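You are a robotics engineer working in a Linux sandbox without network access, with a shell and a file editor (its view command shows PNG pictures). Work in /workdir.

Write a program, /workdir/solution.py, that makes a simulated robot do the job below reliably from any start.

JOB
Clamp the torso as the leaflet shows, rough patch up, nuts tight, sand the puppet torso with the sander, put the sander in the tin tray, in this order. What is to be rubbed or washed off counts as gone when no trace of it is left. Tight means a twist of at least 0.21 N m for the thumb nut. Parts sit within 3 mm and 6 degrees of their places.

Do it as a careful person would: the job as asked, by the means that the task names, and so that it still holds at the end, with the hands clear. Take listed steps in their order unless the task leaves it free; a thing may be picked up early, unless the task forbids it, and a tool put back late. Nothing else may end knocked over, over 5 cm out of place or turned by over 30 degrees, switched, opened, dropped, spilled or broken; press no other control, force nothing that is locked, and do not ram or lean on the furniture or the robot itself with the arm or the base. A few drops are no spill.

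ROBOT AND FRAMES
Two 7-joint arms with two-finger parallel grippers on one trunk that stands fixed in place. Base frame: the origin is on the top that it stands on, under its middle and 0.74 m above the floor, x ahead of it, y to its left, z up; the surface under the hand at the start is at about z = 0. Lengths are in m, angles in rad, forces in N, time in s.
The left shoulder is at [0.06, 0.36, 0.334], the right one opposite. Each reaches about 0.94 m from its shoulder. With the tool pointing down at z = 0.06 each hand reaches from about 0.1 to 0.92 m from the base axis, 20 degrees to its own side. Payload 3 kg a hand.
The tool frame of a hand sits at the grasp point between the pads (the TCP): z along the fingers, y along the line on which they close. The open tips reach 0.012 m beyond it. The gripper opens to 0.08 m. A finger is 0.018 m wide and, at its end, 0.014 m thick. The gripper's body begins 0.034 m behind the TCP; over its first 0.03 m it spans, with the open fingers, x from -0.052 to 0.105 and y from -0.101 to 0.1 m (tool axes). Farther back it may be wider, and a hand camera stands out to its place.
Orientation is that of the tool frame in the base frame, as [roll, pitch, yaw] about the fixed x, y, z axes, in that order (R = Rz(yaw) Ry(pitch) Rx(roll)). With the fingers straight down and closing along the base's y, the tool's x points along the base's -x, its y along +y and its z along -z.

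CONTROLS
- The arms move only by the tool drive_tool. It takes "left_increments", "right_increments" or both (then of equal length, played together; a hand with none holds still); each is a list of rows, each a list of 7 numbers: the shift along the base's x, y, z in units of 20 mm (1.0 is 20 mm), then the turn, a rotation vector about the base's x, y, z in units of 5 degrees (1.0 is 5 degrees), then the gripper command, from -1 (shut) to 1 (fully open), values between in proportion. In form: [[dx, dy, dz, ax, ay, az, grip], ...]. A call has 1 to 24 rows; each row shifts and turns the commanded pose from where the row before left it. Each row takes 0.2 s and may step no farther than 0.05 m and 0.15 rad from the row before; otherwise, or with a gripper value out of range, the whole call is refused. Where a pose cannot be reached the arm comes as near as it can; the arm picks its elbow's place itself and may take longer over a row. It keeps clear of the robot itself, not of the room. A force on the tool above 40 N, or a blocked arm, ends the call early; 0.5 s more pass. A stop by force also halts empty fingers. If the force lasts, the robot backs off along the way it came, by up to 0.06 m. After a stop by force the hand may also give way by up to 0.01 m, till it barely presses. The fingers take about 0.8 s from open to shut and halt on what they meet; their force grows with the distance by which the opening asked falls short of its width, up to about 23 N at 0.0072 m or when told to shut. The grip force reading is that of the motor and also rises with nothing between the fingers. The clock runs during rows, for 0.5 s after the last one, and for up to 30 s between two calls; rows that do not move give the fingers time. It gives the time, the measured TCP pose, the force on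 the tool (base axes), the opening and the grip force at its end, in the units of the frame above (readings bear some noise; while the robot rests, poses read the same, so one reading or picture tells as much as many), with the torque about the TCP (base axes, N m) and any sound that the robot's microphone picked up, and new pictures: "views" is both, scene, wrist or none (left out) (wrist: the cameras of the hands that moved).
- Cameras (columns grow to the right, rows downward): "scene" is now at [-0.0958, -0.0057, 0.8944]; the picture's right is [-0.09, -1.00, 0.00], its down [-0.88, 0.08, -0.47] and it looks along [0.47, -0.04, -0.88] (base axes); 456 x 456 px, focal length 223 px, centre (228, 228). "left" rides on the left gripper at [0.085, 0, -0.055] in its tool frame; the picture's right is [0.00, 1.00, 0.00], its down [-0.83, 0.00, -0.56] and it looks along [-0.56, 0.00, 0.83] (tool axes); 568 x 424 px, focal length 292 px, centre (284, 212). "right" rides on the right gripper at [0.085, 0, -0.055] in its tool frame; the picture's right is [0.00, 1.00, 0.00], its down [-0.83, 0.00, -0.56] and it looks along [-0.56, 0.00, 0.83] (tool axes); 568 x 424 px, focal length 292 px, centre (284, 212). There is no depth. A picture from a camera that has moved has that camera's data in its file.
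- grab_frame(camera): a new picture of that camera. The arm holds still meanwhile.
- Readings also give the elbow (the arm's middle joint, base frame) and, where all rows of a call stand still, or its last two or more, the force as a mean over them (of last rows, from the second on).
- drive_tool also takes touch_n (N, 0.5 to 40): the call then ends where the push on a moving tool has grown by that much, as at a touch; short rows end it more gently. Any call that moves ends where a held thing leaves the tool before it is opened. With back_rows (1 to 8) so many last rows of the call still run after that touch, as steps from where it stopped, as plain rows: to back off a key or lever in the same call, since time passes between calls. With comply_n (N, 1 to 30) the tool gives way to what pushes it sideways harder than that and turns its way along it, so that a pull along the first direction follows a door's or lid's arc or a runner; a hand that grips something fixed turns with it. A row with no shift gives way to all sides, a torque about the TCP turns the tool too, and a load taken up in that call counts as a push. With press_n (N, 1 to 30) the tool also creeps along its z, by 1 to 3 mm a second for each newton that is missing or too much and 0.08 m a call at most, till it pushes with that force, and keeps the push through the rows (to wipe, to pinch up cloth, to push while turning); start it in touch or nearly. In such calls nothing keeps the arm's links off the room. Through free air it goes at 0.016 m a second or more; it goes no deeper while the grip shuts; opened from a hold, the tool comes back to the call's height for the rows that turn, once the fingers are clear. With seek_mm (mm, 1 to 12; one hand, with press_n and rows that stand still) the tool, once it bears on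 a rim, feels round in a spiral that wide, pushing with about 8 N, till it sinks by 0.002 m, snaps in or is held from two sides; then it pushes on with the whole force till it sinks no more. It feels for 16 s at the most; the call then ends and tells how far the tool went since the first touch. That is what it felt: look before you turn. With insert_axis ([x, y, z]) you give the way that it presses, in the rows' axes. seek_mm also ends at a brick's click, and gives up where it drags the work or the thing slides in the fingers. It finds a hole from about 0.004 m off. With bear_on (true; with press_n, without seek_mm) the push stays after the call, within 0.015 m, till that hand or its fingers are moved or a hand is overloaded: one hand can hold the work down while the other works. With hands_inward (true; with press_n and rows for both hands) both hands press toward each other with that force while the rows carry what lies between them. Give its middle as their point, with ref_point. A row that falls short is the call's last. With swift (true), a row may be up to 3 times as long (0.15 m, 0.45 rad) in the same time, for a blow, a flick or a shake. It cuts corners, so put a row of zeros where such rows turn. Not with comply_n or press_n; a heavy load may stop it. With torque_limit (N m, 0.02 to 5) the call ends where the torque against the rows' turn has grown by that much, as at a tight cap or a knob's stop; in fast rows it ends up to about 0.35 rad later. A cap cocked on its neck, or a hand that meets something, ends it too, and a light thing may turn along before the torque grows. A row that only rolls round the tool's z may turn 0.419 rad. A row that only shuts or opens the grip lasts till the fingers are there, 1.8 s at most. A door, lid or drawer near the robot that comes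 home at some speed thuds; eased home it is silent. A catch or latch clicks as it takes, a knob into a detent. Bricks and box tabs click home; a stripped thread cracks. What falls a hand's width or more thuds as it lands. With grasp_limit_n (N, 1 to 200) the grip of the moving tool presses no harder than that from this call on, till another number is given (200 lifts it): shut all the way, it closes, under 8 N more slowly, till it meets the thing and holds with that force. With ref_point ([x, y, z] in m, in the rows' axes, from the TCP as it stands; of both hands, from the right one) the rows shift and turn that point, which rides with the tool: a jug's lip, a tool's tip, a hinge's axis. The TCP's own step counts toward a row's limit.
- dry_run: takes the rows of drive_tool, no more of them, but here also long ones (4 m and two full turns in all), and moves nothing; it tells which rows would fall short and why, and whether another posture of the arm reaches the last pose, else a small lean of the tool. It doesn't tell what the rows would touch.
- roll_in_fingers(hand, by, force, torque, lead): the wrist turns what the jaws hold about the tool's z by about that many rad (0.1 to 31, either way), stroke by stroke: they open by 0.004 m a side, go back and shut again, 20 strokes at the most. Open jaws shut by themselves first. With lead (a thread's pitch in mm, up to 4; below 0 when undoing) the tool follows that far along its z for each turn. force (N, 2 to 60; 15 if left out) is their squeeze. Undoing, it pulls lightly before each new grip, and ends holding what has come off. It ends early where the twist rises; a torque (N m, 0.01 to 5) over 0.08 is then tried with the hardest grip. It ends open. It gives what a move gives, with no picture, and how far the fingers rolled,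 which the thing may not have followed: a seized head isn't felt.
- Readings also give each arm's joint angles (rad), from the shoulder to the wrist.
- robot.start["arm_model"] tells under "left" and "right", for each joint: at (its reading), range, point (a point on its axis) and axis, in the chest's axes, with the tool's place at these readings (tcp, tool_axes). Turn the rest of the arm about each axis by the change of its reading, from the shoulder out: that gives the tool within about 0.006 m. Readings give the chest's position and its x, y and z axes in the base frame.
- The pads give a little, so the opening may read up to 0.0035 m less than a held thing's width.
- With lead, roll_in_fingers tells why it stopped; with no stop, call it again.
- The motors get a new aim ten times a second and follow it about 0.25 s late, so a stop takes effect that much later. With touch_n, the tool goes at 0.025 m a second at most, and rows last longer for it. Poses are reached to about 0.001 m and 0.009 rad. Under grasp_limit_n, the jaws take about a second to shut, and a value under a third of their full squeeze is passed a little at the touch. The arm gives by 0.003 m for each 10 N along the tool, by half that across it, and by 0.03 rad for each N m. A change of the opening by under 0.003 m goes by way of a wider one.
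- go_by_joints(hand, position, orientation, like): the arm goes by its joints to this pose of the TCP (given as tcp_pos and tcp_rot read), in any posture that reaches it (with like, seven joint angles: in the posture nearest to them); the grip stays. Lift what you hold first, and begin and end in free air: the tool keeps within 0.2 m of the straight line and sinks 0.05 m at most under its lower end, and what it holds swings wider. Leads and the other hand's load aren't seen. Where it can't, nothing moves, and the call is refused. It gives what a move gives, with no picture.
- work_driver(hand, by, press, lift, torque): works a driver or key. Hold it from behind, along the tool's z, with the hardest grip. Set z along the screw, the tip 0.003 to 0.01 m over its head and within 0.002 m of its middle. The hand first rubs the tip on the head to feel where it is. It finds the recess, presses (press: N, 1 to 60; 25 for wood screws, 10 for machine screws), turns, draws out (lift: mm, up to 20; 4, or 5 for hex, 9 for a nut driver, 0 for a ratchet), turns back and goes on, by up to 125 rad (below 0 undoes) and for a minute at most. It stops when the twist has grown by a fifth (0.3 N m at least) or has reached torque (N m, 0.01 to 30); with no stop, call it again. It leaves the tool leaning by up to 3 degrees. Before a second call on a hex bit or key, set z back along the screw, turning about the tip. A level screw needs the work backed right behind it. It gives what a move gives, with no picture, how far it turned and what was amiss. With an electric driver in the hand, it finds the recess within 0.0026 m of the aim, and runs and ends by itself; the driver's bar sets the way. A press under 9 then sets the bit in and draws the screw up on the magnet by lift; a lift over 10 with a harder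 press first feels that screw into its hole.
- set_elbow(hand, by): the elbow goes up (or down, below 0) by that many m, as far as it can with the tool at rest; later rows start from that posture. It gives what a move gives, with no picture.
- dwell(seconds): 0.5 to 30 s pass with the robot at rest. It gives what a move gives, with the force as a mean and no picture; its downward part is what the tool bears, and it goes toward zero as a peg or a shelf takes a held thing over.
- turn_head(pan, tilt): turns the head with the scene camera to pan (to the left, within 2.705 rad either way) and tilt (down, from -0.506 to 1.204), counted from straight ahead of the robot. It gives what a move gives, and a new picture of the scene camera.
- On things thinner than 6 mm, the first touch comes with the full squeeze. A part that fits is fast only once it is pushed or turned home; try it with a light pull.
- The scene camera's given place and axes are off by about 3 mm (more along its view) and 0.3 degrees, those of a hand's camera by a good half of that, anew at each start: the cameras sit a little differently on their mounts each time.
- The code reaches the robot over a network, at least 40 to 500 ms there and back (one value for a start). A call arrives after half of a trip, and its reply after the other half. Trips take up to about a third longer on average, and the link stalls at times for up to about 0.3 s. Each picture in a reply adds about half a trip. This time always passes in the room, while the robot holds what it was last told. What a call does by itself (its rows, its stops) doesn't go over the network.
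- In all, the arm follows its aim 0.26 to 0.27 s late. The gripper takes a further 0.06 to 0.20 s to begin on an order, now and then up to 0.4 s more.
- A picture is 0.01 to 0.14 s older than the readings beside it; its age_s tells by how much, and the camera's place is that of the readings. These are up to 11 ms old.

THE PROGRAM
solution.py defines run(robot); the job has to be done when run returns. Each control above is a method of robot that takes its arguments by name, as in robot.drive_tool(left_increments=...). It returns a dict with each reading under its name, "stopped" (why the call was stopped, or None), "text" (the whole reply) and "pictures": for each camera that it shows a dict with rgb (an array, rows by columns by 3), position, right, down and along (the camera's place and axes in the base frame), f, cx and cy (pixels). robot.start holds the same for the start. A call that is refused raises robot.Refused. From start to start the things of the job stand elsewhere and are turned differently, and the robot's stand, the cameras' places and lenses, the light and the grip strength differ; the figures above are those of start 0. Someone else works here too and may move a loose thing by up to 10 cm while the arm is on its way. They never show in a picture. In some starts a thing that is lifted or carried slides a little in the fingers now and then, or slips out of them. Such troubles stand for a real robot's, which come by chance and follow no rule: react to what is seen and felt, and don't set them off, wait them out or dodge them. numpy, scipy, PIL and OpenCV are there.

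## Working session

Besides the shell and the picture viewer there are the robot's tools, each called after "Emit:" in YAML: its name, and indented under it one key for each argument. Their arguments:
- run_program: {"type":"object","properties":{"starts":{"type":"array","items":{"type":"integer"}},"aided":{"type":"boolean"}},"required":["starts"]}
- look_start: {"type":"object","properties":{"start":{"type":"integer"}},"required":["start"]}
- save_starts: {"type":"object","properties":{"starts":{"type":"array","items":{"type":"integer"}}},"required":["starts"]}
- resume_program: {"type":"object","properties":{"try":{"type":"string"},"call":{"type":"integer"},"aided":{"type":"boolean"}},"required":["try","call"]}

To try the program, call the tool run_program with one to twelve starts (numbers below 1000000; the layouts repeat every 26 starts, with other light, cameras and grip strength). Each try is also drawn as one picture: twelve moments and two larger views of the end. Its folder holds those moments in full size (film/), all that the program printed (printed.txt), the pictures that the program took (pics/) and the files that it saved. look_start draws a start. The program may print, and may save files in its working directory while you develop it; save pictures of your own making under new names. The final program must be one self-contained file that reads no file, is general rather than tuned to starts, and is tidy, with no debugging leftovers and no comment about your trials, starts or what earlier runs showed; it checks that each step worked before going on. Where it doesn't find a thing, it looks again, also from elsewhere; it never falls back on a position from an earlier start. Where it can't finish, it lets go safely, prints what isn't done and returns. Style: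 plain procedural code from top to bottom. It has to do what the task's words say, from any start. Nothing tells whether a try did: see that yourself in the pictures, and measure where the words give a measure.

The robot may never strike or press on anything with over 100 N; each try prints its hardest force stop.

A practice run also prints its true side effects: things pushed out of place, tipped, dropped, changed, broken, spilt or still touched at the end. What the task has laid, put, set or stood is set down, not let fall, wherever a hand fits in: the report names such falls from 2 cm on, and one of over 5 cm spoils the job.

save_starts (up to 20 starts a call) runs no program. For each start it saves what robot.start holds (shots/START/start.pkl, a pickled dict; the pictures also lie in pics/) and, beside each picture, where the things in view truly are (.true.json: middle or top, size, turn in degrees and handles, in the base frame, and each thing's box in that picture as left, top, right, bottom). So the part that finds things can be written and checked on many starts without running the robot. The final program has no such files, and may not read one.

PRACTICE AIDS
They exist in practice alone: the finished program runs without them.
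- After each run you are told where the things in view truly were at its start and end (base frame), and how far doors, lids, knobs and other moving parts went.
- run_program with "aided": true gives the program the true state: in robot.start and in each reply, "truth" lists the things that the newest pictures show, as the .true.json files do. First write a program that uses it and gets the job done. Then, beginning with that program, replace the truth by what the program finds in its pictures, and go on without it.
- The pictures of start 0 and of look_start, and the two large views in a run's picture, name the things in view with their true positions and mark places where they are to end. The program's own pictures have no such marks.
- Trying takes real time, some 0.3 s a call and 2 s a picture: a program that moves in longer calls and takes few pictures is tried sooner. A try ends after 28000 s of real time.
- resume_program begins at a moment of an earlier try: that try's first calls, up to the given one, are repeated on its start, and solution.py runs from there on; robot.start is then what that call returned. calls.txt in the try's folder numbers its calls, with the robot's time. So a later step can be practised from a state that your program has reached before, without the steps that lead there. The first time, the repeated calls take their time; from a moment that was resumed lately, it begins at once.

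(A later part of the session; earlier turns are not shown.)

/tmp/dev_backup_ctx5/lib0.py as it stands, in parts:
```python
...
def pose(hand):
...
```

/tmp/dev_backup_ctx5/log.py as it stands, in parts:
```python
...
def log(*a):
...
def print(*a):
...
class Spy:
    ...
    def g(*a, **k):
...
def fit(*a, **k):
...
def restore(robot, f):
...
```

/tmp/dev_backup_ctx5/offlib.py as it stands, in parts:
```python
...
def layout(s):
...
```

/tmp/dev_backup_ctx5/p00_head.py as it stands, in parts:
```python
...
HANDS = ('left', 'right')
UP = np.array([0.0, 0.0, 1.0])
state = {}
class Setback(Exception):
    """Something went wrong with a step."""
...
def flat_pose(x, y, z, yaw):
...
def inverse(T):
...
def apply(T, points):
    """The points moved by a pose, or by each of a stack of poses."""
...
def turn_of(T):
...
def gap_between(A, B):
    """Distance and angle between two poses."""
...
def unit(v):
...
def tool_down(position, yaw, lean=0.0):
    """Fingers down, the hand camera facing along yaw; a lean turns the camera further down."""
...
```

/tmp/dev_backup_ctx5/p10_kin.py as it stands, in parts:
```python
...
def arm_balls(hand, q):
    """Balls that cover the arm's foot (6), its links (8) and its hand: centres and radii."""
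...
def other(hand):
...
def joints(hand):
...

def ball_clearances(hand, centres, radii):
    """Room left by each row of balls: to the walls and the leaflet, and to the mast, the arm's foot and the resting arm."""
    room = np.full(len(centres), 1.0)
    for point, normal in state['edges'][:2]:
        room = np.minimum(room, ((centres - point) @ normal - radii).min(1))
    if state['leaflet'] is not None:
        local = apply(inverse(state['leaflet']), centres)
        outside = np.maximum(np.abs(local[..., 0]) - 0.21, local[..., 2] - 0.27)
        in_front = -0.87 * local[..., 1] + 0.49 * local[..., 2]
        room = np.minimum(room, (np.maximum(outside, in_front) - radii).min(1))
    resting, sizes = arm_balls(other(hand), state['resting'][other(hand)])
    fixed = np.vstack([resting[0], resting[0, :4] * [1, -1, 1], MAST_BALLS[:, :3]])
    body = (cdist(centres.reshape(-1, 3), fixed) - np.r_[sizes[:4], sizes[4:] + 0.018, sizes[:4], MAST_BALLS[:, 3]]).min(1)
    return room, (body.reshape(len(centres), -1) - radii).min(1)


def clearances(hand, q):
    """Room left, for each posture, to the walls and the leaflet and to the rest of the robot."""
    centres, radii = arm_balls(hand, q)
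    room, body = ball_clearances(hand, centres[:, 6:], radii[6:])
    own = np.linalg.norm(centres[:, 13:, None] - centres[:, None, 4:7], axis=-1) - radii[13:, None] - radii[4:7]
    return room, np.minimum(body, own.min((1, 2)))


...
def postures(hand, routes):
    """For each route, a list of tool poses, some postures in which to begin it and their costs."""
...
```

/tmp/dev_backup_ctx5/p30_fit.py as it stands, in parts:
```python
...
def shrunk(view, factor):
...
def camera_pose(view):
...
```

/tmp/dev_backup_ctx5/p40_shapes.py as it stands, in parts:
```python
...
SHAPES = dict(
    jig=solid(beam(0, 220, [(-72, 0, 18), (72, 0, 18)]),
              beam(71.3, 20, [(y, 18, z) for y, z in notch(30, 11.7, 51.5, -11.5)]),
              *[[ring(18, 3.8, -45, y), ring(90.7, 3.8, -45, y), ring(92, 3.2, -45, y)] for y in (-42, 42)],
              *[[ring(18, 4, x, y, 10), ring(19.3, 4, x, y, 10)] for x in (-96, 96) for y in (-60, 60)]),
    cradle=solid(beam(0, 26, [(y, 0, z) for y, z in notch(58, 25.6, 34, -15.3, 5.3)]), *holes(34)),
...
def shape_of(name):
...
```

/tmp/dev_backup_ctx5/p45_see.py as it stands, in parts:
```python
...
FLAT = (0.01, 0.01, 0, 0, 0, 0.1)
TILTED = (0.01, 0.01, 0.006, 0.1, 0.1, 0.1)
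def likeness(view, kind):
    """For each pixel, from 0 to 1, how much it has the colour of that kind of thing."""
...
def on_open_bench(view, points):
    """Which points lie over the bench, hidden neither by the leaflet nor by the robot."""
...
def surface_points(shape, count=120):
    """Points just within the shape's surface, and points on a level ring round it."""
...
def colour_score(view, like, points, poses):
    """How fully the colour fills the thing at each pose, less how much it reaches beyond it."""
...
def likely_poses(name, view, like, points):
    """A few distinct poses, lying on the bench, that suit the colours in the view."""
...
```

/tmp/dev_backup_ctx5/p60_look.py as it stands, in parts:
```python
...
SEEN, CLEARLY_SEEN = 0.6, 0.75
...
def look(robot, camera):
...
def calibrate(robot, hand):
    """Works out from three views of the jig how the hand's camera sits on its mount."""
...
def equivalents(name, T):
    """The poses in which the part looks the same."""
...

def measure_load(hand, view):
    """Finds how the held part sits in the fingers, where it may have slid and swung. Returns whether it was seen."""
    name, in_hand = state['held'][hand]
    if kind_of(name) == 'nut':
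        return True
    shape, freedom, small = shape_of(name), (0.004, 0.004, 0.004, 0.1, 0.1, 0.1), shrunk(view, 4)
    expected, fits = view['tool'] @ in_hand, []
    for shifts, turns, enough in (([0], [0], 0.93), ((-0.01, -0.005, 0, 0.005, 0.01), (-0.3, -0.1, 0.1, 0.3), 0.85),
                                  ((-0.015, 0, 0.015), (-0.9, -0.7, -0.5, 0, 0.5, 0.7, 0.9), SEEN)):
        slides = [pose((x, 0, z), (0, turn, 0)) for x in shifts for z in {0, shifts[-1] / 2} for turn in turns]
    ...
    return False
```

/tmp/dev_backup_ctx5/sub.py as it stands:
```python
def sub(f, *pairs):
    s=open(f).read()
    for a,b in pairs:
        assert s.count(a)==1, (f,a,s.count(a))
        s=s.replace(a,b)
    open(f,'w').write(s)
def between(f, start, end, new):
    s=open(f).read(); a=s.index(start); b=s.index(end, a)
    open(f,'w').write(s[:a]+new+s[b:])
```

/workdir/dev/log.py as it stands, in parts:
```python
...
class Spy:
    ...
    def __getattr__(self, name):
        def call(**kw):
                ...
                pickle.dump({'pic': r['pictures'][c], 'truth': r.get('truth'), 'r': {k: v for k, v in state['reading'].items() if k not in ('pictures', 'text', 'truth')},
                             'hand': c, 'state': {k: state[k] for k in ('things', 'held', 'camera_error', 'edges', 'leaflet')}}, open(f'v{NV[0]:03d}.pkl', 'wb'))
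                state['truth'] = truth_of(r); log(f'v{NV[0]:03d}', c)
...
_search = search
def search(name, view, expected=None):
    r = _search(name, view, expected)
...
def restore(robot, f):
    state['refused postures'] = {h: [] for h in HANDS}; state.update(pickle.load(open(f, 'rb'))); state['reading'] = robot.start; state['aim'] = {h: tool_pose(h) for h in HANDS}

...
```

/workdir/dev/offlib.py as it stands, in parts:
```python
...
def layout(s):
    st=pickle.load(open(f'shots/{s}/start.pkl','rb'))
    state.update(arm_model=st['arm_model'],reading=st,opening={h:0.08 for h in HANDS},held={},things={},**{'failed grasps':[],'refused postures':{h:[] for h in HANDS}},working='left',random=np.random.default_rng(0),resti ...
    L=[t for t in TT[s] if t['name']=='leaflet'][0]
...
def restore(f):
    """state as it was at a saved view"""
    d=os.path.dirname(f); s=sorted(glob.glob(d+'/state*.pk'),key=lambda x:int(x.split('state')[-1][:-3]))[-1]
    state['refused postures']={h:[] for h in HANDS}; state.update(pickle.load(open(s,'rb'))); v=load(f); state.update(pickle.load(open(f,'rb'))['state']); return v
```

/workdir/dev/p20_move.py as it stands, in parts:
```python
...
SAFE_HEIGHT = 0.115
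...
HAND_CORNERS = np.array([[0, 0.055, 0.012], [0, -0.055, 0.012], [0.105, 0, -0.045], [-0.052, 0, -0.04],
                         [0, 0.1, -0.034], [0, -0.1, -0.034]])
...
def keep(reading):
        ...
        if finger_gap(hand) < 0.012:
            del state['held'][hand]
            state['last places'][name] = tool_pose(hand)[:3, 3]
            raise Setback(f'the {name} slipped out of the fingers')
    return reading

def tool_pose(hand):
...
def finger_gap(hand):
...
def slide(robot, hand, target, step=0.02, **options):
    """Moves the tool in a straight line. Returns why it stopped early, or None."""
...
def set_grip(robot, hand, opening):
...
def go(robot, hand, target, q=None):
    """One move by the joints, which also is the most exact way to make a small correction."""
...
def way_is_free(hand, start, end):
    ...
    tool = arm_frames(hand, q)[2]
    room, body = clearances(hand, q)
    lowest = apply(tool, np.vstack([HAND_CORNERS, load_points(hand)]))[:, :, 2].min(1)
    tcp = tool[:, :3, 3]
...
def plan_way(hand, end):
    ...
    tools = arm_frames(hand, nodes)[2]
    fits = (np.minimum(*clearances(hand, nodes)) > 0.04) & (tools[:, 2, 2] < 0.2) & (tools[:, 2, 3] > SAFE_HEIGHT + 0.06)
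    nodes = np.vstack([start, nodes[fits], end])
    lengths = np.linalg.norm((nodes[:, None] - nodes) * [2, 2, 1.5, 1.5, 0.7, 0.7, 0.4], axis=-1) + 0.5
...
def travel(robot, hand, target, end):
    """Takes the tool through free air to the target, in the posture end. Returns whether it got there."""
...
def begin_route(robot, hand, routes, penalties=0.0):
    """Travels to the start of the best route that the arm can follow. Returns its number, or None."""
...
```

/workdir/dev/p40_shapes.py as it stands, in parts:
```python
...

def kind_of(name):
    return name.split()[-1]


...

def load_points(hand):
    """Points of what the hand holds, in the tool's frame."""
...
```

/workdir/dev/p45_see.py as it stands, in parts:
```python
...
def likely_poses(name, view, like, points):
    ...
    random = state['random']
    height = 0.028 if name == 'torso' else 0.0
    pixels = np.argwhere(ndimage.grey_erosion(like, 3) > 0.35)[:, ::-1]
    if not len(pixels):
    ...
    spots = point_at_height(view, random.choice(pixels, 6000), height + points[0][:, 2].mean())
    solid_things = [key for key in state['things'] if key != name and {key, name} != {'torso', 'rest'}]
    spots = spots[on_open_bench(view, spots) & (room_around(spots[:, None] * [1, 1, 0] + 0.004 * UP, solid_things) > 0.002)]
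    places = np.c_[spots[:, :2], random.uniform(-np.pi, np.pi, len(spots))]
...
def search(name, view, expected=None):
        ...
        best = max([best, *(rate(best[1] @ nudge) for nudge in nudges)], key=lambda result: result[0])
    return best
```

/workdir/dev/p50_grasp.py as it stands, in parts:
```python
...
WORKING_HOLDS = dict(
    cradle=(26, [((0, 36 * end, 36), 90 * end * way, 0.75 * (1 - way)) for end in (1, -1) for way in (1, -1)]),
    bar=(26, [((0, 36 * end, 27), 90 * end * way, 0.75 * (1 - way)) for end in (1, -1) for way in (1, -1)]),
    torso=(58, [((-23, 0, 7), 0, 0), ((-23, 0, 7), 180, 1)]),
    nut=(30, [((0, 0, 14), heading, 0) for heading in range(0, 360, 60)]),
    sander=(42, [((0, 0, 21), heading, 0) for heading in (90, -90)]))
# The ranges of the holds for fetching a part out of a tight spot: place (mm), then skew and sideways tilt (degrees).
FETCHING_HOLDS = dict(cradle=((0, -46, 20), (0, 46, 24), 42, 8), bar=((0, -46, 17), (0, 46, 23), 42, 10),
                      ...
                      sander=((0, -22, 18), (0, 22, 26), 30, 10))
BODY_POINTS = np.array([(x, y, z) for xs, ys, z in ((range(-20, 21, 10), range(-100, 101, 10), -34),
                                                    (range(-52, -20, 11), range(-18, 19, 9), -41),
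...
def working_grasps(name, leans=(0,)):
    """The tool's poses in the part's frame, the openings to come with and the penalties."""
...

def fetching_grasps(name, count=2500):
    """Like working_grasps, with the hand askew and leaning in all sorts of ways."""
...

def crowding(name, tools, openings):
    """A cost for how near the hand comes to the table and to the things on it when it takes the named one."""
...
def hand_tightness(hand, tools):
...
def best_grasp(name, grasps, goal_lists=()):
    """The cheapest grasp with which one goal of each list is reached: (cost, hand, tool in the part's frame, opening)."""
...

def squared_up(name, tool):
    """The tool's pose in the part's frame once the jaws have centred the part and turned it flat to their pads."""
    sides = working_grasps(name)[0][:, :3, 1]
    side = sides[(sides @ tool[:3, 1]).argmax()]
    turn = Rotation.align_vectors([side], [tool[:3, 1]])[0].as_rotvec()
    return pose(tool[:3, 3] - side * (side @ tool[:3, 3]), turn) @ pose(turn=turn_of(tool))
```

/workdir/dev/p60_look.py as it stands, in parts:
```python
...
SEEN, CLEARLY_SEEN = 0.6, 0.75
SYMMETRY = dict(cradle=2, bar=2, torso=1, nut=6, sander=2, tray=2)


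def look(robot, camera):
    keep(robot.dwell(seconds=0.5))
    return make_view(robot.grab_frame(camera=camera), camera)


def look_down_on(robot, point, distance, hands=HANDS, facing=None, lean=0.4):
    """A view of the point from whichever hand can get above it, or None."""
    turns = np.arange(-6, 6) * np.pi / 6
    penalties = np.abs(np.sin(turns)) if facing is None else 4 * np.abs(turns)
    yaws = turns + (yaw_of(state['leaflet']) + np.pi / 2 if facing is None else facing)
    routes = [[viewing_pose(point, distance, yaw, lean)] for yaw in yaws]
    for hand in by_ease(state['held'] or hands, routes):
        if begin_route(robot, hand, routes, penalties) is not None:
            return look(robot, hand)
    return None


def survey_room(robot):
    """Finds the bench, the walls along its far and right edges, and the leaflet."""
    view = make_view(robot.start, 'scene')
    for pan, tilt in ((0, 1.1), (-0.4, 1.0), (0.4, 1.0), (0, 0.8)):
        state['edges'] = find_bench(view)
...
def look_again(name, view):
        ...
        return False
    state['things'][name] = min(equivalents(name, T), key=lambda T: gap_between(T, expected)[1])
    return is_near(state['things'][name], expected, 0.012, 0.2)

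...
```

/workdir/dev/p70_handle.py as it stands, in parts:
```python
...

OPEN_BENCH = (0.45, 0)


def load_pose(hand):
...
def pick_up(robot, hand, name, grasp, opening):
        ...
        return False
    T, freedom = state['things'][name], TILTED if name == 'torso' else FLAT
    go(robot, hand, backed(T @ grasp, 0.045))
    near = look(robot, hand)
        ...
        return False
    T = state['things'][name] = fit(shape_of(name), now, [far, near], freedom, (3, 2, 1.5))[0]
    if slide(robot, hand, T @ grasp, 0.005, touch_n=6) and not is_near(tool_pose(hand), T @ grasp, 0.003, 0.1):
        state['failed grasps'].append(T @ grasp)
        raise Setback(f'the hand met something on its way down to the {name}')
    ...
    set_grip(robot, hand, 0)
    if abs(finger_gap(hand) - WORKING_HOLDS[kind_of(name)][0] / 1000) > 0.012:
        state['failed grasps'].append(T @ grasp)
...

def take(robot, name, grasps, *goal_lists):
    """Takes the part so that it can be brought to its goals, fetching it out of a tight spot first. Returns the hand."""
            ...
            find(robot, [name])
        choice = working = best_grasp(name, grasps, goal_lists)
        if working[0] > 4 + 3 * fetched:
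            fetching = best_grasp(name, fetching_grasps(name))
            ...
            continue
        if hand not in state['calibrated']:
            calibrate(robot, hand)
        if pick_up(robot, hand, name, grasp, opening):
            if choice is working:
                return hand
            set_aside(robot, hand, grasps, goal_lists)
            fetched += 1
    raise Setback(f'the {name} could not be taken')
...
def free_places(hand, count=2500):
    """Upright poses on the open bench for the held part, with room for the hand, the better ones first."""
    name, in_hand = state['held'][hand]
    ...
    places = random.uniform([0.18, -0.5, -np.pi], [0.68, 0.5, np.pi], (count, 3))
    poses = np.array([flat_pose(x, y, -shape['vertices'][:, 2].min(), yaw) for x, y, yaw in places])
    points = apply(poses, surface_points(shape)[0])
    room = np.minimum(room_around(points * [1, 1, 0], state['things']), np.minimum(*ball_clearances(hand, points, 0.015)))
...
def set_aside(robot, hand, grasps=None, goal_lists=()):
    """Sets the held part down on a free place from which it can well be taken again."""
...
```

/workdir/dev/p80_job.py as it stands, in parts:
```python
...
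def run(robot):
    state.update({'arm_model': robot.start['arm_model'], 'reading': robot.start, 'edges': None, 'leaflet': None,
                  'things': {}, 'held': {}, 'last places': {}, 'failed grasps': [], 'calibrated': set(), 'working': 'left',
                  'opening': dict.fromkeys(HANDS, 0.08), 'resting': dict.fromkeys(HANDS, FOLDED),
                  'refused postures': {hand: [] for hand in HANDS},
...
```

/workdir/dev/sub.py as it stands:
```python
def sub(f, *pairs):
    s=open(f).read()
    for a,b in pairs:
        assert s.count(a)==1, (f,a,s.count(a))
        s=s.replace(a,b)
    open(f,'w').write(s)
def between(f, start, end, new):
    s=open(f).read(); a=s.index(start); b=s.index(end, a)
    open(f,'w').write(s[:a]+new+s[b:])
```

View /workdir/v/a.png

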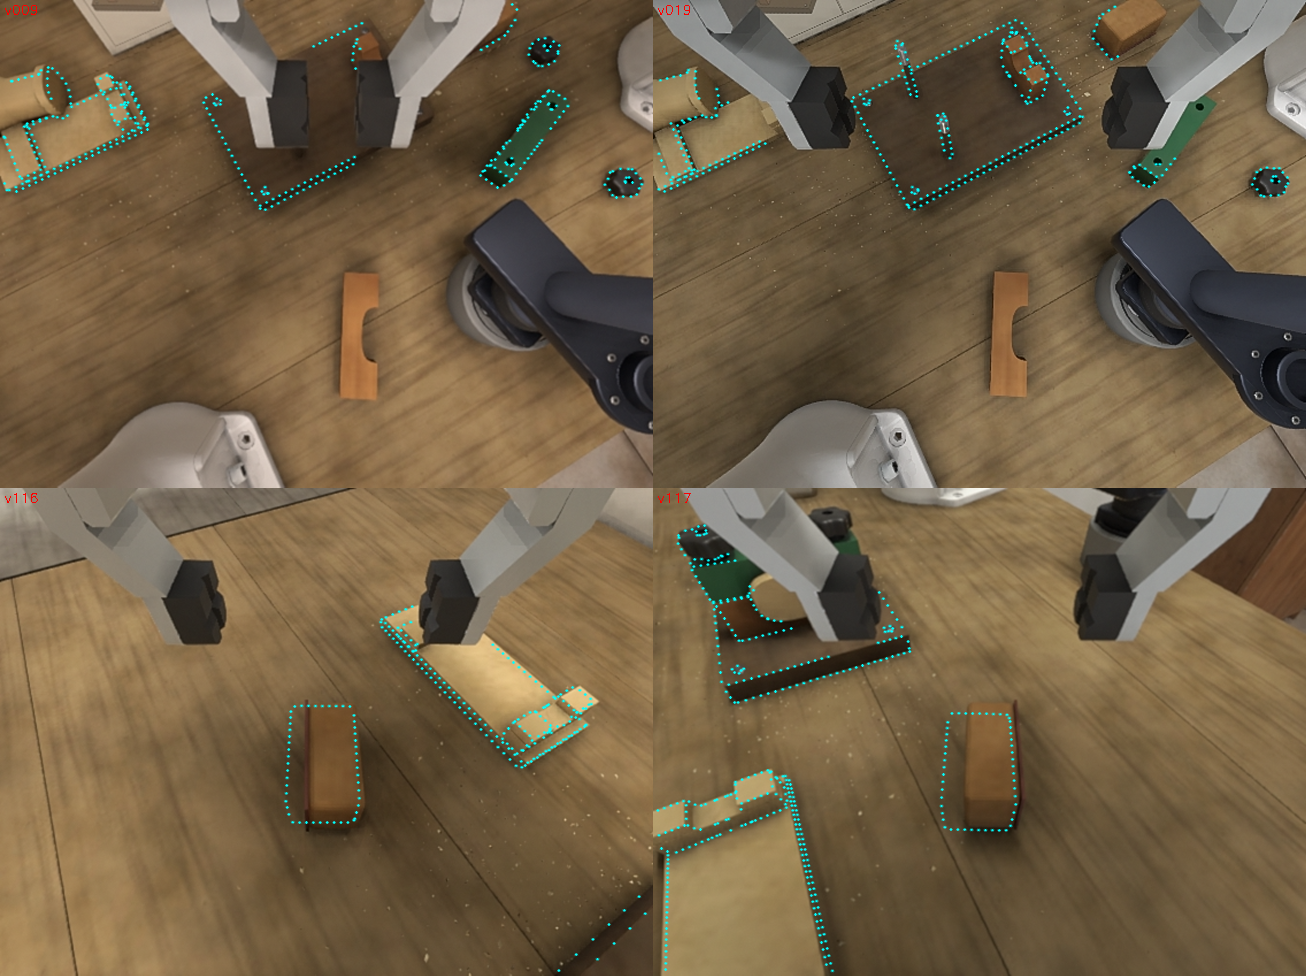

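```bash
cd /workdir; cat > /tmp/e2.py <<'EOF'
exec(open('dev/sub.py').read())
# --- clearances against the other arm as it stands
sub('dev/p10_kin.py',
('''def ball_clearances(hand, centres, radii):
    """Room left by each row of balls: to the walls and the leaflet, and to the mast, the arm's foot and the resting arm."""''',
'''def ball_clearances(hand, centres, radii, other_arm=None):
    """Room left by each row of balls: to the walls and the leaflet, and to the mast, the arm's foot and the other arm.

    The other arm is taken to be at rest unless its posture is given.
    """'''),
("arm_balls(other(hand), state['resting'][other(hand)])", "arm_balls(other(hand), state['resting'][other(hand)] if other_arm is None else other_arm)"),
("def clearances(hand, q):", "def clearances(hand, q, other_arm=None):"),
("ball_clearances(hand, centres[:, 6:], radii[6:])", "ball_clearances(hand, centres[:, 6:], radii[6:], other_arm)"))
sub('dev/p20_move.py',
("    room, body = clearances(hand, q)\n", "    room, body = clearances(hand, q, joints(other(hand)))\n"),
("    fits = (np.minimum(*clearances(hand, nodes)) > 0.04) & (tools[:, 2, 2] < 0.2) & (tools[:, 2, 3] > SAFE_HEIGHT + 0.06)\n",
 "    spare = np.minimum(*clearances(hand, nodes, joints(other(hand))))\n    fits = (spare > 0.04) & (tools[:, 2, 2] < 0.2) & (tools[:, 2, 3] > SAFE_HEIGHT + 0.06)\n"),
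("""            del state['held'][hand]
""", """            del state['held'][hand]
            state['fallen'].add(name)
"""))
sub('dev/p80_job.py', ("'failed grasps': [], 'calibrated': set(), 'working': 'left',", "'fallen': set(), 'failed grasps': [], 'calibrated': set(),"),
("'opening': dict.fromkeys(HANDS, 0.08), 'resting'", "'working': 'left', 'opening': dict.fromkeys(HANDS, 0.08), 'resting'"))

sub('dev/p40_shapes.py',
('''

def kind_of(name):''', '''
SYMMETRY = dict(cradle=2, bar=2, torso=1, nut=6, sander=2, tray=2)
# The ways in which a part may lie, as turns from upright (degrees). With each go the holds on it from above:
# their headings (degrees), the width between the fingers and the range of places over the part's middle (mm).
LIES = dict(
    cradle=[((0, 0, 0), (90, -90), 26, (0, 0, 20), (0, 46, 24)),
            ((0, 180, 0), (90, -90), 26, (0, 30, 18), (0, 48, 26)),
            ((0, 90, 0), (90, -90), 34, (0, 36, 16), (0, 50, 23))],
    bar=[((0, 0, 0), (90, -90), 26, (0, 0, 17), (0, 46, 23)),
         ((0, 180, 0), (90, -90), 26, (0, 34, 16), (0, 48, 22)),
         ((0, 90, 0), (90, -90), 26, (0, 36, 16), (0, 50, 23))],
    sander=[((0, 0, 0), (90, -90), 42, (0, 0, 18), (0, 22, 26)),
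            ((0, 180, 0), (90, -90), 42, (0, 0, 18), (0, 26, 28)),
            ((0, 90, 0), (90, -90), 31, (0, 8, 24), (0, 28, 38)),
            ((90, 0, 0), (0, 180), 31, (0, 0, 54), (0, 0, 66))],
    torso=[((0, 0, 0), (0, 180), 58, (-52, 0, 26), (-23, 0, 30)),
           ((180, 0, 0), (0, 180), 52, (-60, 0, 22), (-42, 0, 30)),
           ((90, 0, 0), (0, 180), 31, (-62, 0, 38), (-42, 0, 52))],
    nut=[((0, 0, 0), range(0, 360, 60), 30, (0, 0, 14), (0, 0, 18)),
         ((0, 180, 0), range(30, 360, 60), 30, (0, 0, 14), (0, 0, 17)),
         ((0, 90, 0), (90, -90), 17, (0, 0, 18), (0, 0, 28))])


def kind_of(name):'''),
('''def load_points(hand):''', '''def lying(name, turn=(0, 0, 0)):
    """The pose of the thing turned by so many degrees, on the bench with its middle over the origin."""
    turned = pose(turn=np.radians(turn))
    points = apply(turned, shape_of(name)['vertices'])
    return pose(-np.r_[(points.min(0) + points.max(0))[:2] / 2, points[:, 2].min()]) @ turned


def lie_of(name, T):
    """The entry of LIES that comes nearest to the pose."""
    return max(LIES[kind_of(name)], key=lambda lie: lying(name, lie[0])[2, :3] @ T[2, :3])


def is_upright(T):
    return T[2, 2] > 0.75


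def moved(shape, T):
    return {**shape, 'vertices': apply(T, shape['vertices']), 'normals': shape['normals'] @ T[:3, :3].T}


def load_points(hand):'''))

sub('dev/p45_see.py',
('''    height = 0.028 if name == 'torso' else 0.0
''', '''    height = 0.005 if name == 'torso' else 0.0
'''),
('''    solid_things = [key for key in state['things'] if key != name and {key, name} != {'torso', 'rest'}]
''', '''    beneath = ('jig', 'tray', 'rest') if name in state['fallen'] else {'torso': ['rest'], 'rest': ['torso']}.get(name, ())
    solid_things = state['things'].keys() - {name, *beneath}
'''))
between('dev/p45_see.py', 'def search(name, view, expected=None):', "    return best\n", '''def search_lie(name, view, like, lie, expected):
    """Looks for the thing as it lies in one way. Returns how well it was seen, from 0 to 1, and its pose."""
    shape = moved(shape_of(name), lie)
    points = surface_points(shape)
    others = [(shape_of(key), tool_pose(hand) @ in_hand) for hand, (key, in_hand) in state['held'].items()]
    if name == 'rest' and 'torso' in state['things']:
        others.append((SHAPES['torso'], state['things']['torso']))

    def rate(T, freedom=TILTED if name == 'torso' else FLAT):
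        reach = max(3, 0.009 * view['f'] / np.linalg.norm(camera_pose(view)[:3, 3] - T[:3, 3]))
        T, share = fit(shape, T, [view], freedom, np.geomspace(reach, 1.5, 7), others)
        colour = colour_score(view, like, points, T[None])[0]
        return share * min(1, colour / 0.4) * min(1, 0.15 + on_open_bench(view, apply(T, points[0])).mean()), T

    guesses = list(likely_poses(name, view, like, points))
    if expected is not None and is_upright(expected @ inverse(lie)):
        guesses.append(expected @ inverse(lie))
    best = max(map(rate, guesses), key=lambda result: result[0], default=(0, np.eye(4)))
    if 0.3 < best[0] < 0.9:
        nudges = [flat_pose(*nudge) for nudge in ((0.013, 0, 0, 0), (-0.013, 0, 0, 0), (0, 0.013, 0, 0), (0, -0.013, 0, 0), (0, 0, 0, np.pi))]
        best = max([best, *(rate(best[1] @ nudge) for nudge in nudges)], key=lambda result: result[0])
    return best[0], best[1] @ lie


def search(name, view, expected=None):
    """Looks for the thing anywhere in the view, in all its lies if it has fallen. Returns how well it was seen, and its pose."""
    like = likeness(view, kind_of(name))
    turns = [lie[0] for lie in LIES[kind_of(name)]] if name in state['fallen'] else [(0, 0, 0)]
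    lies = [lying(name, turn) if kind_of(name) in LIES else np.eye(4) for turn in turns]
    best = max((search_lie(name, view, like, lie, expected) for lie in lies), key=lambda result: result[0])
''')

between('dev/p50_grasp.py', '# The ranges of the holds for fetching', 'BODY_POINTS', '''# How far (degrees) the hand may be askew and tilted sideways when it fetches a part out of a tight spot.
PLAY = dict(cradle=(42, 8), bar=(42, 10), torso=(22, 14), nut=(30, 0), sander=(30, 10))
HAND_BOXES = np.array([[(-21, -101, -100), (21, 101, -34)], [(-53, -18, -80), (-20, 18, -41)],
                       [(20, -19, -90), (106, 19, -47)], [(-55, -55, -250), (55, 55, -100)]]) / 1000
''')
between('dev/p50_grasp.py', 'def fetching_grasps(', 'def crowding(', '''def room_between(name, tools, width, other_tool, other_width):
    """The room between a hand at each of the tool poses and the other hand, as they come to hold the same part."""
    def boxes(width):
        fingers = [np.sort([(-0.0105, side * width / 2, low), (0.0105, side * (width / 2 + thick), high)], 0)
                   for side in (1, -1) for low, high, thick in ((-0.034, -0.01, 0.035), (-0.01, 0.012, 0.027))]
        return np.concatenate([HAND_BOXES, fingers]) - [[0, 0, 0.05], [0, 0, 0]]

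    def gaps(fixed, moving, T):
        halves = np.ptp(moving, axis=1) / 2 @ np.abs(T[:, :3, :3]).transpose(0, 2, 1)
        apart = np.abs(apply(T, moving.mean(1))[:, None] - fixed.mean(1)[:, None])
        return (apart - halves[:, None] - np.ptp(fixed, axis=1)[:, None] / 2).max(3)

    own, others, T = boxes(width), boxes(other_width), inverse(other_tool) @ tools
    return np.maximum(gaps(others, own, T), gaps(own, others, inverse(T)).transpose(0, 2, 1)).min((1, 2))


def handing_costs(name, tools, width):
    """The grasps by which the other hand could take the part over, and their costs: a row for each, a column for each tool."""
    grasps = working_grasps(name, leans=(0, -0.3, 0.3))
    room = np.array([room_between(name, tools, width, grasp, WORKING_HOLDS[kind_of(name)][0] / 1000) for grasp in grasps[0]])
    return grasps, np.where(room < 0.002, np.inf, 6 * np.maximum(0, 1 - room / 0.02) + grasps[2][:, None])


def fetching_grasps(name, count=2500):
    """Like working_grasps, with the hand askew and leaning in all sorts of ways. On a toppled part they leave room for the other hand."""
    turn, headings, width, first, last = lie_of(name, state['things'][name])
    (most_skew, most_tilt), random = PLAY[kind_of(name)], state['random']
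    skew, lean, tilt = np.radians(random.uniform([-most_skew, -50, -most_tilt], [most_skew, 25, most_tilt], (count, 3))).T
    heading = np.radians(random.choice(headings, count)) + skew
    spots = random.uniform(first, last, (count, 3)) * random.choice([(1, 1, 1), (1, -1, 1)], count) / 1000
    tools = inverse(lying(name, turn)) @ [pose(spots[i], (0, 0, heading[i])) @ pose(turn=(tilt[i], 0, 0)) @ tool_down((0, 0, 0), 0, lean[i])
                                          for i in range(count)]
    openings = np.minimum(0.08, (width + 20 * np.abs(np.sin(skew))) / np.cos(skew) / 1000 + 0.018)
    penalties = 3 * np.abs(skew) + 1.5 * np.abs(lean) + 7 * np.abs(tilt)
    if any(turn):
        penalties += handing_costs(name, np.array([squared_up(name, tool) for tool in tools]), width / 1000)[1].min(0)
    return tools, openings, penalties


''')
s=open('dev/p50_grasp.py').read(); s=s[:s.index('def squared_up')]+'''def squared_up(name, tool):
    """The tool's pose in the part's frame once the jaws have centred the part and turned it flat to their pads."""
    sides = np.vstack([working_grasps(name)[0][:, :3, 1], np.eye(3), -np.eye(3)])
    side, middle = sides[(sides @ tool[:3, 1]).argmax()], UP * shape_of(name)['vertices'][:, 2].max() / 2 * (name != 'torso')
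    turn = Rotation.align_vectors([side], [tool[:3, 1]])[0].as_rotvec()
    return pose(tool[:3, 3] - side * (side @ (tool[:3, 3] - middle)), turn) @ pose(turn=turn_of(tool))
'''
open('dev/p50_grasp.py','w').write(s)
sub('dev/p60_look.py', ("SYMMETRY = dict(cradle=2, bar=2, torso=1, nut=6, sander=2, tray=2)\n", ""),
("    state['things'][name] = min(equivalents(name, T), key=lambda T: gap_between(T, expected)[1])\n",
 "    same_way_up = [twin for twin in equivalents(name, T) if twin[2, :3] @ T[2, :3] > 0.6]\n    state['things'][name] = min(same_way_up, key=lambda T: gap_between(T, expected)[1])\n"))

sub('dev/p70_handle.py',
("    T, freedom = state['things'][name], TILTED if name == 'torso' else FLAT\n", "    T = state['things'][name]\n    freedom = FLAT if np.allclose(T[2], (0, 0, 1, 0)) else TILTED\n"),
("abs(finger_gap(hand) - WORKING_HOLDS[kind_of(name)][0] / 1000) > 0.012", "abs(finger_gap(hand) - lie_of(name, T)[2] / 1000) > 0.012"),
('''def take(robot''', '''def meeting_poses(giver, held_by, taken_by, count=80):
    """Poses in the air at which one hand can offer a part to the other, and what they cost the other."""
    random = state['random']
    poses = np.tile(np.eye(4), (20000, 1, 1))
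    poses[:, :3, :3] = Rotation.from_quat(random.normal(size=(len(poses), 4))).as_matrix()
    poses[:, :3, 3] = random.uniform((0.3, -0.12, 0.2), (0.58, 0.12, 0.36), (len(poses), 3))
    giving, taking = poses @ held_by, poses @ taken_by
    across = unit(giving[:, :3, 2] - taking[:, :3, 2])[:, 1] * (-1 if giver == 'left' else 1)
    lowest = np.minimum(*(apply(tools, HAND_CORNERS)[:, :, 2].min(1) for tools in (giving, taking)))
    poses = poses[(across > 0.75) & (np.maximum(giving[:, 2, 2], taking[:, 2, 2]) < 0.15) & (lowest > SAFE_HEIGHT)]
    cost = hand_tightness(giver, poses @ held_by) + hand_tightness(other(giver), poses @ taken_by) + 5 * poses[:, 2, 3]
    best = np.argsort(cost + random.uniform(0, 1, len(cost)))[:count]
    routes = [[T @ taken_by @ STAND_OFF, T @ taken_by] for T in poses[best]]
    return poses[best], postures(other(giver), routes)[1].min(1) + 5 * poses[best, 2, 3]


def hand_over(robot, giver):
    """Passes a part that was picked up toppled to the other hand, which takes it by its upper side. Returns that hand."""
    taker, (name, in_hand) = other(giver), state['held'][giver]
    (tools, openings, _), cost = handing_costs(name, inverse(in_hand)[None], finger_gap(giver))
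    grasp = tools[cost.argmin()]
    if not np.isfinite(cost.min()):
        raise Setback(f'there is no room for the other hand on the {name}')
    poses, costs = meeting_poses(giver, inverse(in_hand), grasp)
    if begin_route(robot, giver, [[T @ inverse(in_hand), T @ inverse(in_hand) @ STAND_OFF] for T in poses], costs) is None:
        raise Setback(f'the {giver} arm found no way to offer the {name}')
    if not measure_load(giver, look(robot, giver)):
        raise Setback(f'the {name} is not seen in the fingers as it should be')
    target = load_pose(giver) @ grasp
    q, cost = postures(taker, [[target @ STAND_OFF, target]])
    if not np.isfinite(cost.min()) or not travel(robot, taker, target @ STAND_OFF, q[0, cost.argmin()]):
        raise Setback(f'the {taker} arm found no way to the {name}')
    set_grip(robot, taker, openings[0])
    leaving = taker
    try:
        if slide(robot, taker, target, 0.01, touch_n=5) or not go(robot, taker, target):
            raise Setback(f'the {taker} hand does not get round the {name}')
        set_grip(robot, taker, 0)
        if abs(finger_gap(taker) - WORKING_HOLDS[kind_of(name)][0] / 1000) > 0.012:
            raise Setback(f'the fingers did not close on the {name}')
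        state['held'] = {taker: (name, inverse(squared_up(name, inverse(load_pose(giver)) @ tool_pose(taker))))}
        state['working'], leaving = taker, giver
    finally:
        set_grip(robot, leaving, finger_gap(leaving) + 0.014)
        slide(robot, leaving, state['aim'][leaving] @ STAND_OFF)
    return taker


def take(robot'''),
("OPEN_BENCH = (0.45, 0)\n", "OPEN_BENCH = (0.45, 0)\nSTAND_OFF = pose((0, 0, -0.13))\n"),
('''        choice = working = best_grasp(name, grasps, goal_lists)
''', '''        toppled = not is_upright(state['things'][name])
        choice = working = (np.inf, None, None, None) if toppled else best_grasp(name, grasps, goal_lists)
'''),
('''        if hand not in state['calibrated']:
            calibrate(robot, hand)
''', '''        for needed in (other(hand), hand) if toppled else (hand,):
            if needed not in state['calibrated']:
                calibrate(robot, needed)
'''),
('''            set_aside(robot, hand, grasps, goal_lists)
            fetched += 1''', '''            set_aside(robot, hand_over(robot, hand) if toppled else hand, grasps, goal_lists)
            fetched += 1'''),
('''    """Upright poses on the open bench for the held part, with room for the hand, the better ones first."""''',
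 '''    """Poses on the open bench for the held part, the way up that the hold allows and with room for the hand, the better ones first."""'''),
('''    poses = np.array([flat_pose(x, y, -shape['vertices'][:, 2].min(), yaw) for x, y, yaw in places])
''', '''    lie = min((lying(name, lie[0]) for lie in LIES[kind_of(name)]), key=lambda lie: (lie @ inverse(in_hand))[2, 2] - 0.3 * lie[2, 2])
    poses = np.array([flat_pose(x, y, 0, yaw) for x, y, yaw in places]) @ lie
'''))
EOF
python3 /tmp/e2.py; sed -i "s/def room_between(name, tools/def room_between(tools/; s/room_between(name, tools, width, grasp/room_between(tools, width, grasp/" dev/p50_grasp.py; tail -12 dev/p45_see.py; sed -i "s/state\['refused postures'\] = {h: \[\] for h in HANDS}; state.update/state['fallen'] = set(); state['refused postures'] = {h: [] for h in HANDS}; state.update/" dev/log.py; sed -i "s/^    d=os.path.dirname(f); s=sorted/    state['fallen']=set(); d=os.path.dirname(f); s=sorted/; s/things={},\*\*/things={},fallen=set(),**/" dev/offlib.py; sed -i "s/('things', 'held', 'camera_error', 'edges', 'leaflet')/('things', 'held', 'camera_error', 'edges', 'leaflet', 'fallen')/" dev/log.py; ./build.sh
cat > dev/t39.py <<'EOF'
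np.set_printoptions(precision=2,suppress=True)
layout(0)
for kind in LIES:
    name='first nut' if kind=='nut' else kind
    for lie in LIES[kind][1:]:
        state['things']={name:flat_pose(0.35,0.1,0,0.7)@lying(name,lie[0])}; state['held']={}
        t=time.time(); g=fetching_grasps(name); r=best_grasp(name,g); t1=time.time()-t
        if not np.isfinite(r[0]): print(kind,lie[0],'none',np.isfinite(g[2]).mean()); continue
        G=squared_up(name,r[2]); (tools,op,_),c=handing_costs(name,G[None],lie[2]/1000); K=tools[c.argmin()]
        room=room_between(G[None],lie[2]/1000,K,WORKING_HOLDS[kind][0]/1000)
        t=time.time(); P,ck=meeting_poses(r[1],G,K); cg=postures(r[1],[[T@G,T@G@STAND_OFF] for T in P])[1].min(1); i=(ck+cg).argmin()
        print(kind,lie[0],f'feasible {np.isfinite(g[2]).mean():.2f} cost {r[0]:.1f}',r[1],G[:3,3]*1000,G[:3,2],'K',K[:3,3]*1000,K[:3,2],'room',room*1000,len(P),np.isfinite(ck+cg).sum(),round(ck[i],1),round(cg[i],1),P[i][:3,3],f'{t1:.1f} {time.time()-t:.1f}',flush=True)
EOF
./mk.sh dev/t39.py
```

```text
        nudges = [flat_pose(*nudge) for nudge in ((0.013, 0, 0, 0), (-0.013, 0, 0, 0), (0, 0.013, 0, 0), (0, -0.013, 0, 0), (0, 0, 0, np.pi))]
        best = max([best, *(rate(best[1] @ nudge) for nudge in nudges)], key=lambda result: result[0])
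    return best[0], best[1] @ lie


def search(name, view, expected=None):
    """Looks for the thing anywhere in the view, in all its lies if it has fallen. Returns how well it was seen, and its pose."""
    like = likeness(view, kind_of(name))
    turns = [lie[0] for lie in LIES[kind_of(name)]] if name in state['fallen'] else [(0, 0, 0)]
    lies = [lying(name, turn) if kind_of(name) in LIES else np.eye(4) for turn in turns]
    best = max((search_lie(name, view, like, lie, expected) for lie in lies), key=lambda result: result[0])
    return best
1753 solution.py
cradle (0, 180, 0) feasible 0.94 cost 0.7 left [  0.   -47.04  10.62] [ 0.   -0.06  1.  ] K [ 0. 36. 36.] [ 0.  0. -1.] room [51.23] 80 34 1.9 0.5 [0.42 0.09 0.23] 5.0 3.8
cradle (0, 90, 0) feasible 0.57 cost 1.6 right [ -6.93 -44.21  17.03] [ 0.98  0.17 -0.  ] K [ 0. 36. 36.] [-0.   -0.3  -0.96] room [19.65] 80 30 1.4 0.6 [0.43 0.01 0.2 ] 5.1 4.1
bar (0, 180, 0) feasible 0.91 cost 0.8 left [  0.   -46.78   6.83] [-0.    0.09  1.  ] K [ 0. 36. 27.] [ 0.  0. -1.] room [50.21] 80 38 1.7 0.7 [ 0.46 -0.08  0.22] 5.4 4.0
bar (0, 90, 0) feasible 0.57 cost 1.1 left [ -6.49 -48.77  13.03] [ 0.98  0.18 -0.  ] K [ 0. 36. 27.] [-0.   -0.3  -0.96] room [20.1] 80 55 1.6 0.3 [ 0.42 -0.08  0.23] 4.2 2.7
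sander (0, 180, 0) feasible 0.10 cost 5.2 left [-0.   25.86  4.76] [-0.    0.11  0.99] K [ 0.  0. 21.] [ 0.   -0.3  -0.96] room [6.46] 80 38 1.6 0.7 [0.35 0.09 0.21] 2.6 2.0
sander (0, 90, 0) none 0.0
sander (90, 0, 0) feasible 0.32 cost 4.6 left [ 0.   30.77 15.75] [-0. -1. -0.] K [ 0.  0. 21.] [ 0.    0.3  -0.96] room [8.43] 80 47 1.4 0.6 [0.49 0.08 0.21] 2.5 2.9
torso (180, 0, 0) feasible 0.69 cost 2.0 left [-59.62   0.    -5.8 ] [0.02 0.   1.  ] K [-23.   0.   7.] [ 0.  0. -1.] room [15.35] 80 39 1.6 0.8 [ 0.43 -0.03  0.2 ] 2.1 1.8
torso (90, 0, 0) feasible 0.00 cost 9.5 left [-60.89  12.79   0.  ] [ 0.22 -0.98  0.  ] K [-23.   0.   7.] [ 0.  0. -1.] room [3.13] 80 56 1.4 0.4 [0.4  0.06 0.2 ] 1.3 1.8
nut (0, 180, 0) feasible 0.15 cost 5.2 left [0.   0.   2.61] [ 0.   -0.01  1.  ] K [ 0.  0. 14.] [ 0.  0. -1.] room [4.5] 80 33 1.9 0.6 [0.45 0.09 0.21] 2.7 2.3
nut (0, 90, 0) feasible 0.11 cost 5.5 left [-9.82  0.    8.53] [ 1.   -0.02 -0.  ] K [ 0.  0. 14.] [-0.3   0.   -0.96] room [4.25] 80 44 1.6 0.4 [0.42 0.1  0.21] 3.5 3.1
```

```bash
cd /workdir; cat > /tmp/e3.py <<'EOF'
exec(open('dev/sub.py').read())
between('dev/p50_grasp.py', 'def handing_costs(', 'def fetching_grasps(', '''def handing_costs(name, tools, width):
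    """The grasps by which the other hand could take the part over, and their costs: a row for each, a column for each tool."""
    _, headings, upright_width, first, last = LIES[kind_of(name)][0]
    spot = np.array([last[0], last[1], (first[2] + last[2]) / 2]) / 1000
    grasps = inverse(lying(name)) @ [tool_down(spot * (1, side, 1), np.radians(heading), lean)
                                     for side in (1, -1) for heading in headings for lean in (0, -0.3, 0.3)]
    room = np.array([room_between(tools, width, grasp, upright_width / 1000) for grasp in grasps])
    return grasps, np.where(room < 0.002, np.inf, 6 * np.maximum(0, 1 - room / 0.025) + 10 * grasps[:, 2, 2:3] + 10)


''')
sub('dev/p40_shapes.py', ("((90, 0, 0), (0, 180), 31, (-62, 0, 38), (-42, 0, 52))", "((90, 0, 0), (0, 180), 46, (20, 0, 49), (36, 0, 56))"),
("((0, 180, 0), (90, -90), 42, (0, 0, 18), (0, 26, 28))", "((0, 180, 0), (90, -90), 42, (0, 8, 18), (0, 26, 28))"))
sub('dev/p70_handle.py',
('''    (tools, openings, _), cost = handing_costs(name, inverse(in_hand)[None], finger_gap(giver))
    grasp = tools[cost.argmin()]
''', '''    grasps, cost = handing_costs(name, inverse(in_hand)[None], finger_gap(giver))
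    grasp, width = grasps[cost.argmin()], LIES[kind_of(name)][0][2] / 1000
'''),
("set_grip(robot, taker, openings[0])", "set_grip(robot, taker, width + 0.018)"),
("abs(finger_gap(taker) - WORKING_HOLDS[kind_of(name)][0] / 1000) > 0.012", "abs(finger_gap(taker) - width) > 0.012"))
sub('dev/t39.py', ("(tools,op,_),c=", "tools,c="))
EOF
python3 /tmp/e3.py; ./mk.sh dev/t39.py
```

```text
cradle (0, 180, 0) feasible 0.85 cost 0.7 left [  0.   -47.04  10.62] [ 0.   -0.06  1.  ] K [ 0. 46. 22.] [ 0.  0. -1.] room [37.23] 80 41 1.9 0.6 [ 0.46 -0.01  0.25] 2.8 1.9
cradle (0, 90, 0) feasible 0.61 cost 1.2 left [ -4.63 -49.66  17.03] [ 1.   -0.01 -0.  ] K [ 0. 46. 22.] [ 0.   -0.3  -0.96] room [28.65] 80 48 1.4 0.4 [ 0.44 -0.01  0.22] 3.5 2.5
bar (0, 180, 0) feasible 0.86 cost 0.6 left [  0.   -36.95   9.36] [ 0.   -0.09  1.  ] K [ 0. 46. 20.] [ 0.  0. -1.] room [34.98] 80 32 1.9 0.6 [ 0.42 -0.    0.25] 3.3 2.5
bar (0, 90, 0) feasible 0.60 cost 1.5 left [ -5.02 -46.34  13.03] [ 0.97  0.25 -0.  ] K [ 0. 46. 20.] [ 0. -0. -1.] room [25.39] 80 48 1.4 0.4 [0.41 0.01 0.2 ] 4.3 2.1
sander (0, 180, 0) feasible 1.00 cost 0.7 left [-0.   24.12  3.94] [-0.    0.06  1.  ] K [  0. -22.  22.] [ 0.  0. -1.] room [25.43] 80 33 1.7 0.7 [ 0.44 -0.09  0.24] 3.6 3.4
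sander (0, 90, 0) feasible 0.25 cost 4.9 left [-14.89 -27.93  15.75] [1.   0.06 0.  ] K [ 0. 22. 22.] [-0.   -0.3  -0.96] room [8.73] 80 48 1.5 0.4 [ 0.31 -0.04  0.21] 3.5 2.8
sander (90, 0, 0) feasible 0.92 cost 2.8 left [ 0.   29.72 15.75] [-0.06 -1.    0.  ] K [  0. -22.  22.] [ 0.    0.3  -0.96] room [17.92] 80 39 1.6 0.3 [ 0.41 -0.03  0.22] 3.3 2.7
torso (180, 0, 0) feasible 0.65 cost 3.4 left [-57.52   0.     1.03] [-0.01  0.    1.  ] K [-23.     0.     4.61] [ 0.  0. -1.] room [13.46] 80 32 1.8 0.6 [ 0.48 -0.03  0.21] 3.0 2.1
torso (90, 0, 0) feasible 0.08 cost 6.3 left [28.63 16.71  0.  ] [-0.1  -0.99  0.  ] K [-23.     0.     4.61] [ 0.3  -0.   -0.96] room [4.62] 80 46 1.5 0.3 [0.33 0.01 0.22] 3.0 2.0
nut (0, 180, 0) feasible 0.16 cost 5.4 left [0.   0.   0.55] [-0.    0.03  1.  ] K [ 0.  0. 16.] [-0.  0. -1.] room [4.5] 80 35 1.7 0.6 [0.41 0.05 0.2 ] 3.6 2.7
nut (0, 90, 0) feasible 0.11 cost 6.0 left [-9.97  0.    8.53] [ 1.    0.01 -0.  ] K [ 0.  0. 16.] [-0.3   0.   -0.96] room [4.41] 80 43 1.6 0.4 [ 0.39 -0.08  0.24] 7.6 3.0
```

```bash
cd /workdir; cat > /tmp/e4.py <<'EOF'
exec(open('dev/sub.py').read())
sub('dev/p60_look.py',
('''def measure_load(hand, view):''', '''def measure_nut(hand, view):
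    """Finds how far the held nut has slid along its axis; sideways the grasp tells more than the picture does."""
    name, in_hand = state['held'][hand]
    expected, small = view['tool'] @ in_hand, shrunk(view, 2)
    starts = [expected @ flat_pose(0, 0, z, yaw) for z in (0, -0.005, 0.005, -0.01, 0.01) for yaw in (0, 0.35, -0.35)]
    fits = [fit(SHAPES['nut'], start, [small], (0.001, 0.001, 0.004, 0, 0, 0.3), (6, 4, 3, 2, 1.5)) for start in starts]
    T, share = max(fits, key=lambda result: result[1])
    slid = (inverse(expected) @ T)[2, 3]
    if share > SEEN and abs(slid) > 0.0015:
        state['held'][hand] = name, in_hand @ pose((0, 0, slid))
    return share > 0.4


def measure_load(hand, view):'''),
('''    if kind_of(name) == 'nut':
        return True
''', '''    if kind_of(name) == 'nut':
        return measure_nut(hand, view)
'''))
EOF
python3 /tmp/e4.py; cat > dev/t40.py <<'EOF'
import re,sys
np.set_printoptions(precision=1,suppress=True)
_f=fit; R=[]
def fit(s,T,v,fr,*a,**k):
    if len(sys.argv)>1: fr=eval(sys.argv[1])
    r=_f(s,T,v,fr,*a,**k); R.append(r); return r
for d in sorted(glob.glob('runs/050_start*')):
    L=open(d+'/log.txt').read().split('\n'); out=[]
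    for a,b in zip(L,L[1:]):
        m=re.search(r'load \w+ nut.*err \[(.*?)\]',b); n=re.search(r'(v\d+) (left|right)',a)
        if m and n:
            v=restore(f'{d}/{n[1]}.pkl'); h=n[2]; E=load_pose(h); R.clear(); measure_nut(h,v); T,sh=max(R,key=lambda r:r[1])
            out.append(f"{(inverse(E)@T)[2,3]*1000+float(m[1].split()[2]):.1f}({sh:.2f})")
    print(d[-7:],*out[:13],flush=True)
EOF
./mk.sh dev/t40.py & ./mk.sh dev/t40.py "(0,0,0.004,0,0,0.3)" > /tmp/o2; wait; echo; cat /tmp/o2
```

```text
start13 -0.1(0.79) -0.5(0.87) 0.2(0.93) -0.7(0.93) -0.0(0.93) -0.1(0.96) 0.3(1.00) -0.5(1.00) -0.3(0.98) -0.4(1.00)
start14
start15 0.4(0.98) 0.4(0.96) 0.8(0.94) 0.3(0.92) -0.3(0.94) 0.3(0.94) 0.7(1.00)
start16 0.8(0.77) 1.2(0.73) -0.0(0.96) -0.2(0.93) -0.2(0.93) 0.3(0.83) -0.3(0.75) -0.3(0.96) 0.2(0.94) 0.2(0.96)
start17 0.3(0.96) 0.2(0.94) 0.5(0.94) 0.8(0.98) 0.4(0.94) -0.4(0.93)
start18 0.5(1.00) 0.7(1.00) 0.1(1.00) -0.3(0.81) -0.2(0.81) 1.1(0.96) 0.2(0.96) 1.0(0.94) 0.3(0.98) 1.0(0.96) 0.5(0.96) 0.9(0.94) 0.3(0.96)
start19 -0.0(0.94) -0.2(0.96) 0.0(0.92) 0.6(0.94) 0.4(0.96) -0.1(0.96) -0.6(0.95)
start20 0.8(0.93) -0.6(0.88) 0.8(0.98) 0.0(0.96) 0.2(0.90) 0.6(1.00) 0.5(1.00) 0.6(0.94) 0.1(0.94) 0.2(0.94)
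start21 -0.5(0.98) 0.7(0.94) 0.4(1.00) 0.4(0.94) 0.2(0.91) 0.4(0.94)
start22 -0.2(0.94) 0.5(0.94) 0.1(0.93) 0.4(0.98) -0.2(0.98) 1.0(0.94) 0.0(0.96)
start23 -0.4(0.84) 0.4(0.81) 0.4(0.91) 0.2(0.93) 0.6(0.96) 0.2(0.96) 0.0(0.95) 0.6(0.94) 0.1(0.98) 0.5(0.94) 0.0(0.94) -0.0(0.95)
start24 0.5(0.91) -0.3(0.92) 0.1(0.94) 0.6(0.92) -0.2(0.98) -0.2(0.94) -0.4(0.94) 0.7(0.94)

start13 -0.1(0.81) -0.5(0.84) 0.2(0.95) -0.8(0.89) -0.2(0.95) -0.3(0.95) 0.6(0.73) -0.3(0.71) -0.5(0.77) -0.5(0.79)
start14
start15 -0.0(0.94) 0.1(0.86) 0.6(0.87) -0.3(0.93) -0.5(0.88) -0.0(0.92) 0.4(0.92)
start16 1.0(0.75) 1.1(0.71) -0.0(0.84) -0.3(0.84) -0.3(0.89) 0.3(0.83) -0.4(0.79) -0.4(0.91) 0.1(0.89) 0.1(0.96)
start17 0.5(0.80) 0.2(0.92) 0.5(0.86) 0.9(0.83) 0.3(0.89) -0.6(0.92)
start18 -0.0(1.00) 0.1(0.98) -0.6(0.96) -0.3(0.75) -0.1(0.76) 0.8(0.91) -0.1(0.96) 0.7(0.92) 0.1(0.89) 0.7(0.91) 0.1(0.89) 0.5(0.91) -0.1(0.94)
start19 -0.1(0.87) -0.4(0.92) -0.2(0.90) 0.4(0.85) 0.2(0.93) -0.3(0.71) -0.9(0.85)
start20 0.7(0.87) -0.6(0.86) 0.4(0.80) -0.5(0.90) -0.2(0.90) 0.2(0.79) -0.3(0.73) 0.2(0.83) -0.3(0.90) -0.1(0.85)
start21 -0.4(0.86) 1.0(0.81) 0.4(0.74) 0.3(0.71) 0.5(0.75) 0.4(0.72)
start22 -0.6(0.87) 0.4(0.92) -0.0(0.96) 0.1(0.93) -0.4(0.92) 0.9(0.92) -0.2(0.94)
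start23 -0.3(0.82) 0.5(0.85) 0.1(0.88) -0.0(0.90) 0.5(0.90) -0.0(0.86) -0.2(0.78) 0.5(0.82) 0.0(0.84) 0.5(0.83) -0.2(0.79) -0.1(0.89)
start24 0.5(0.68) -0.7(0.76) -0.6(0.90) 0.5(0.91) -0.3(0.87) -0.3(0.85) -0.4(0.74) 0.5(0.77)
```

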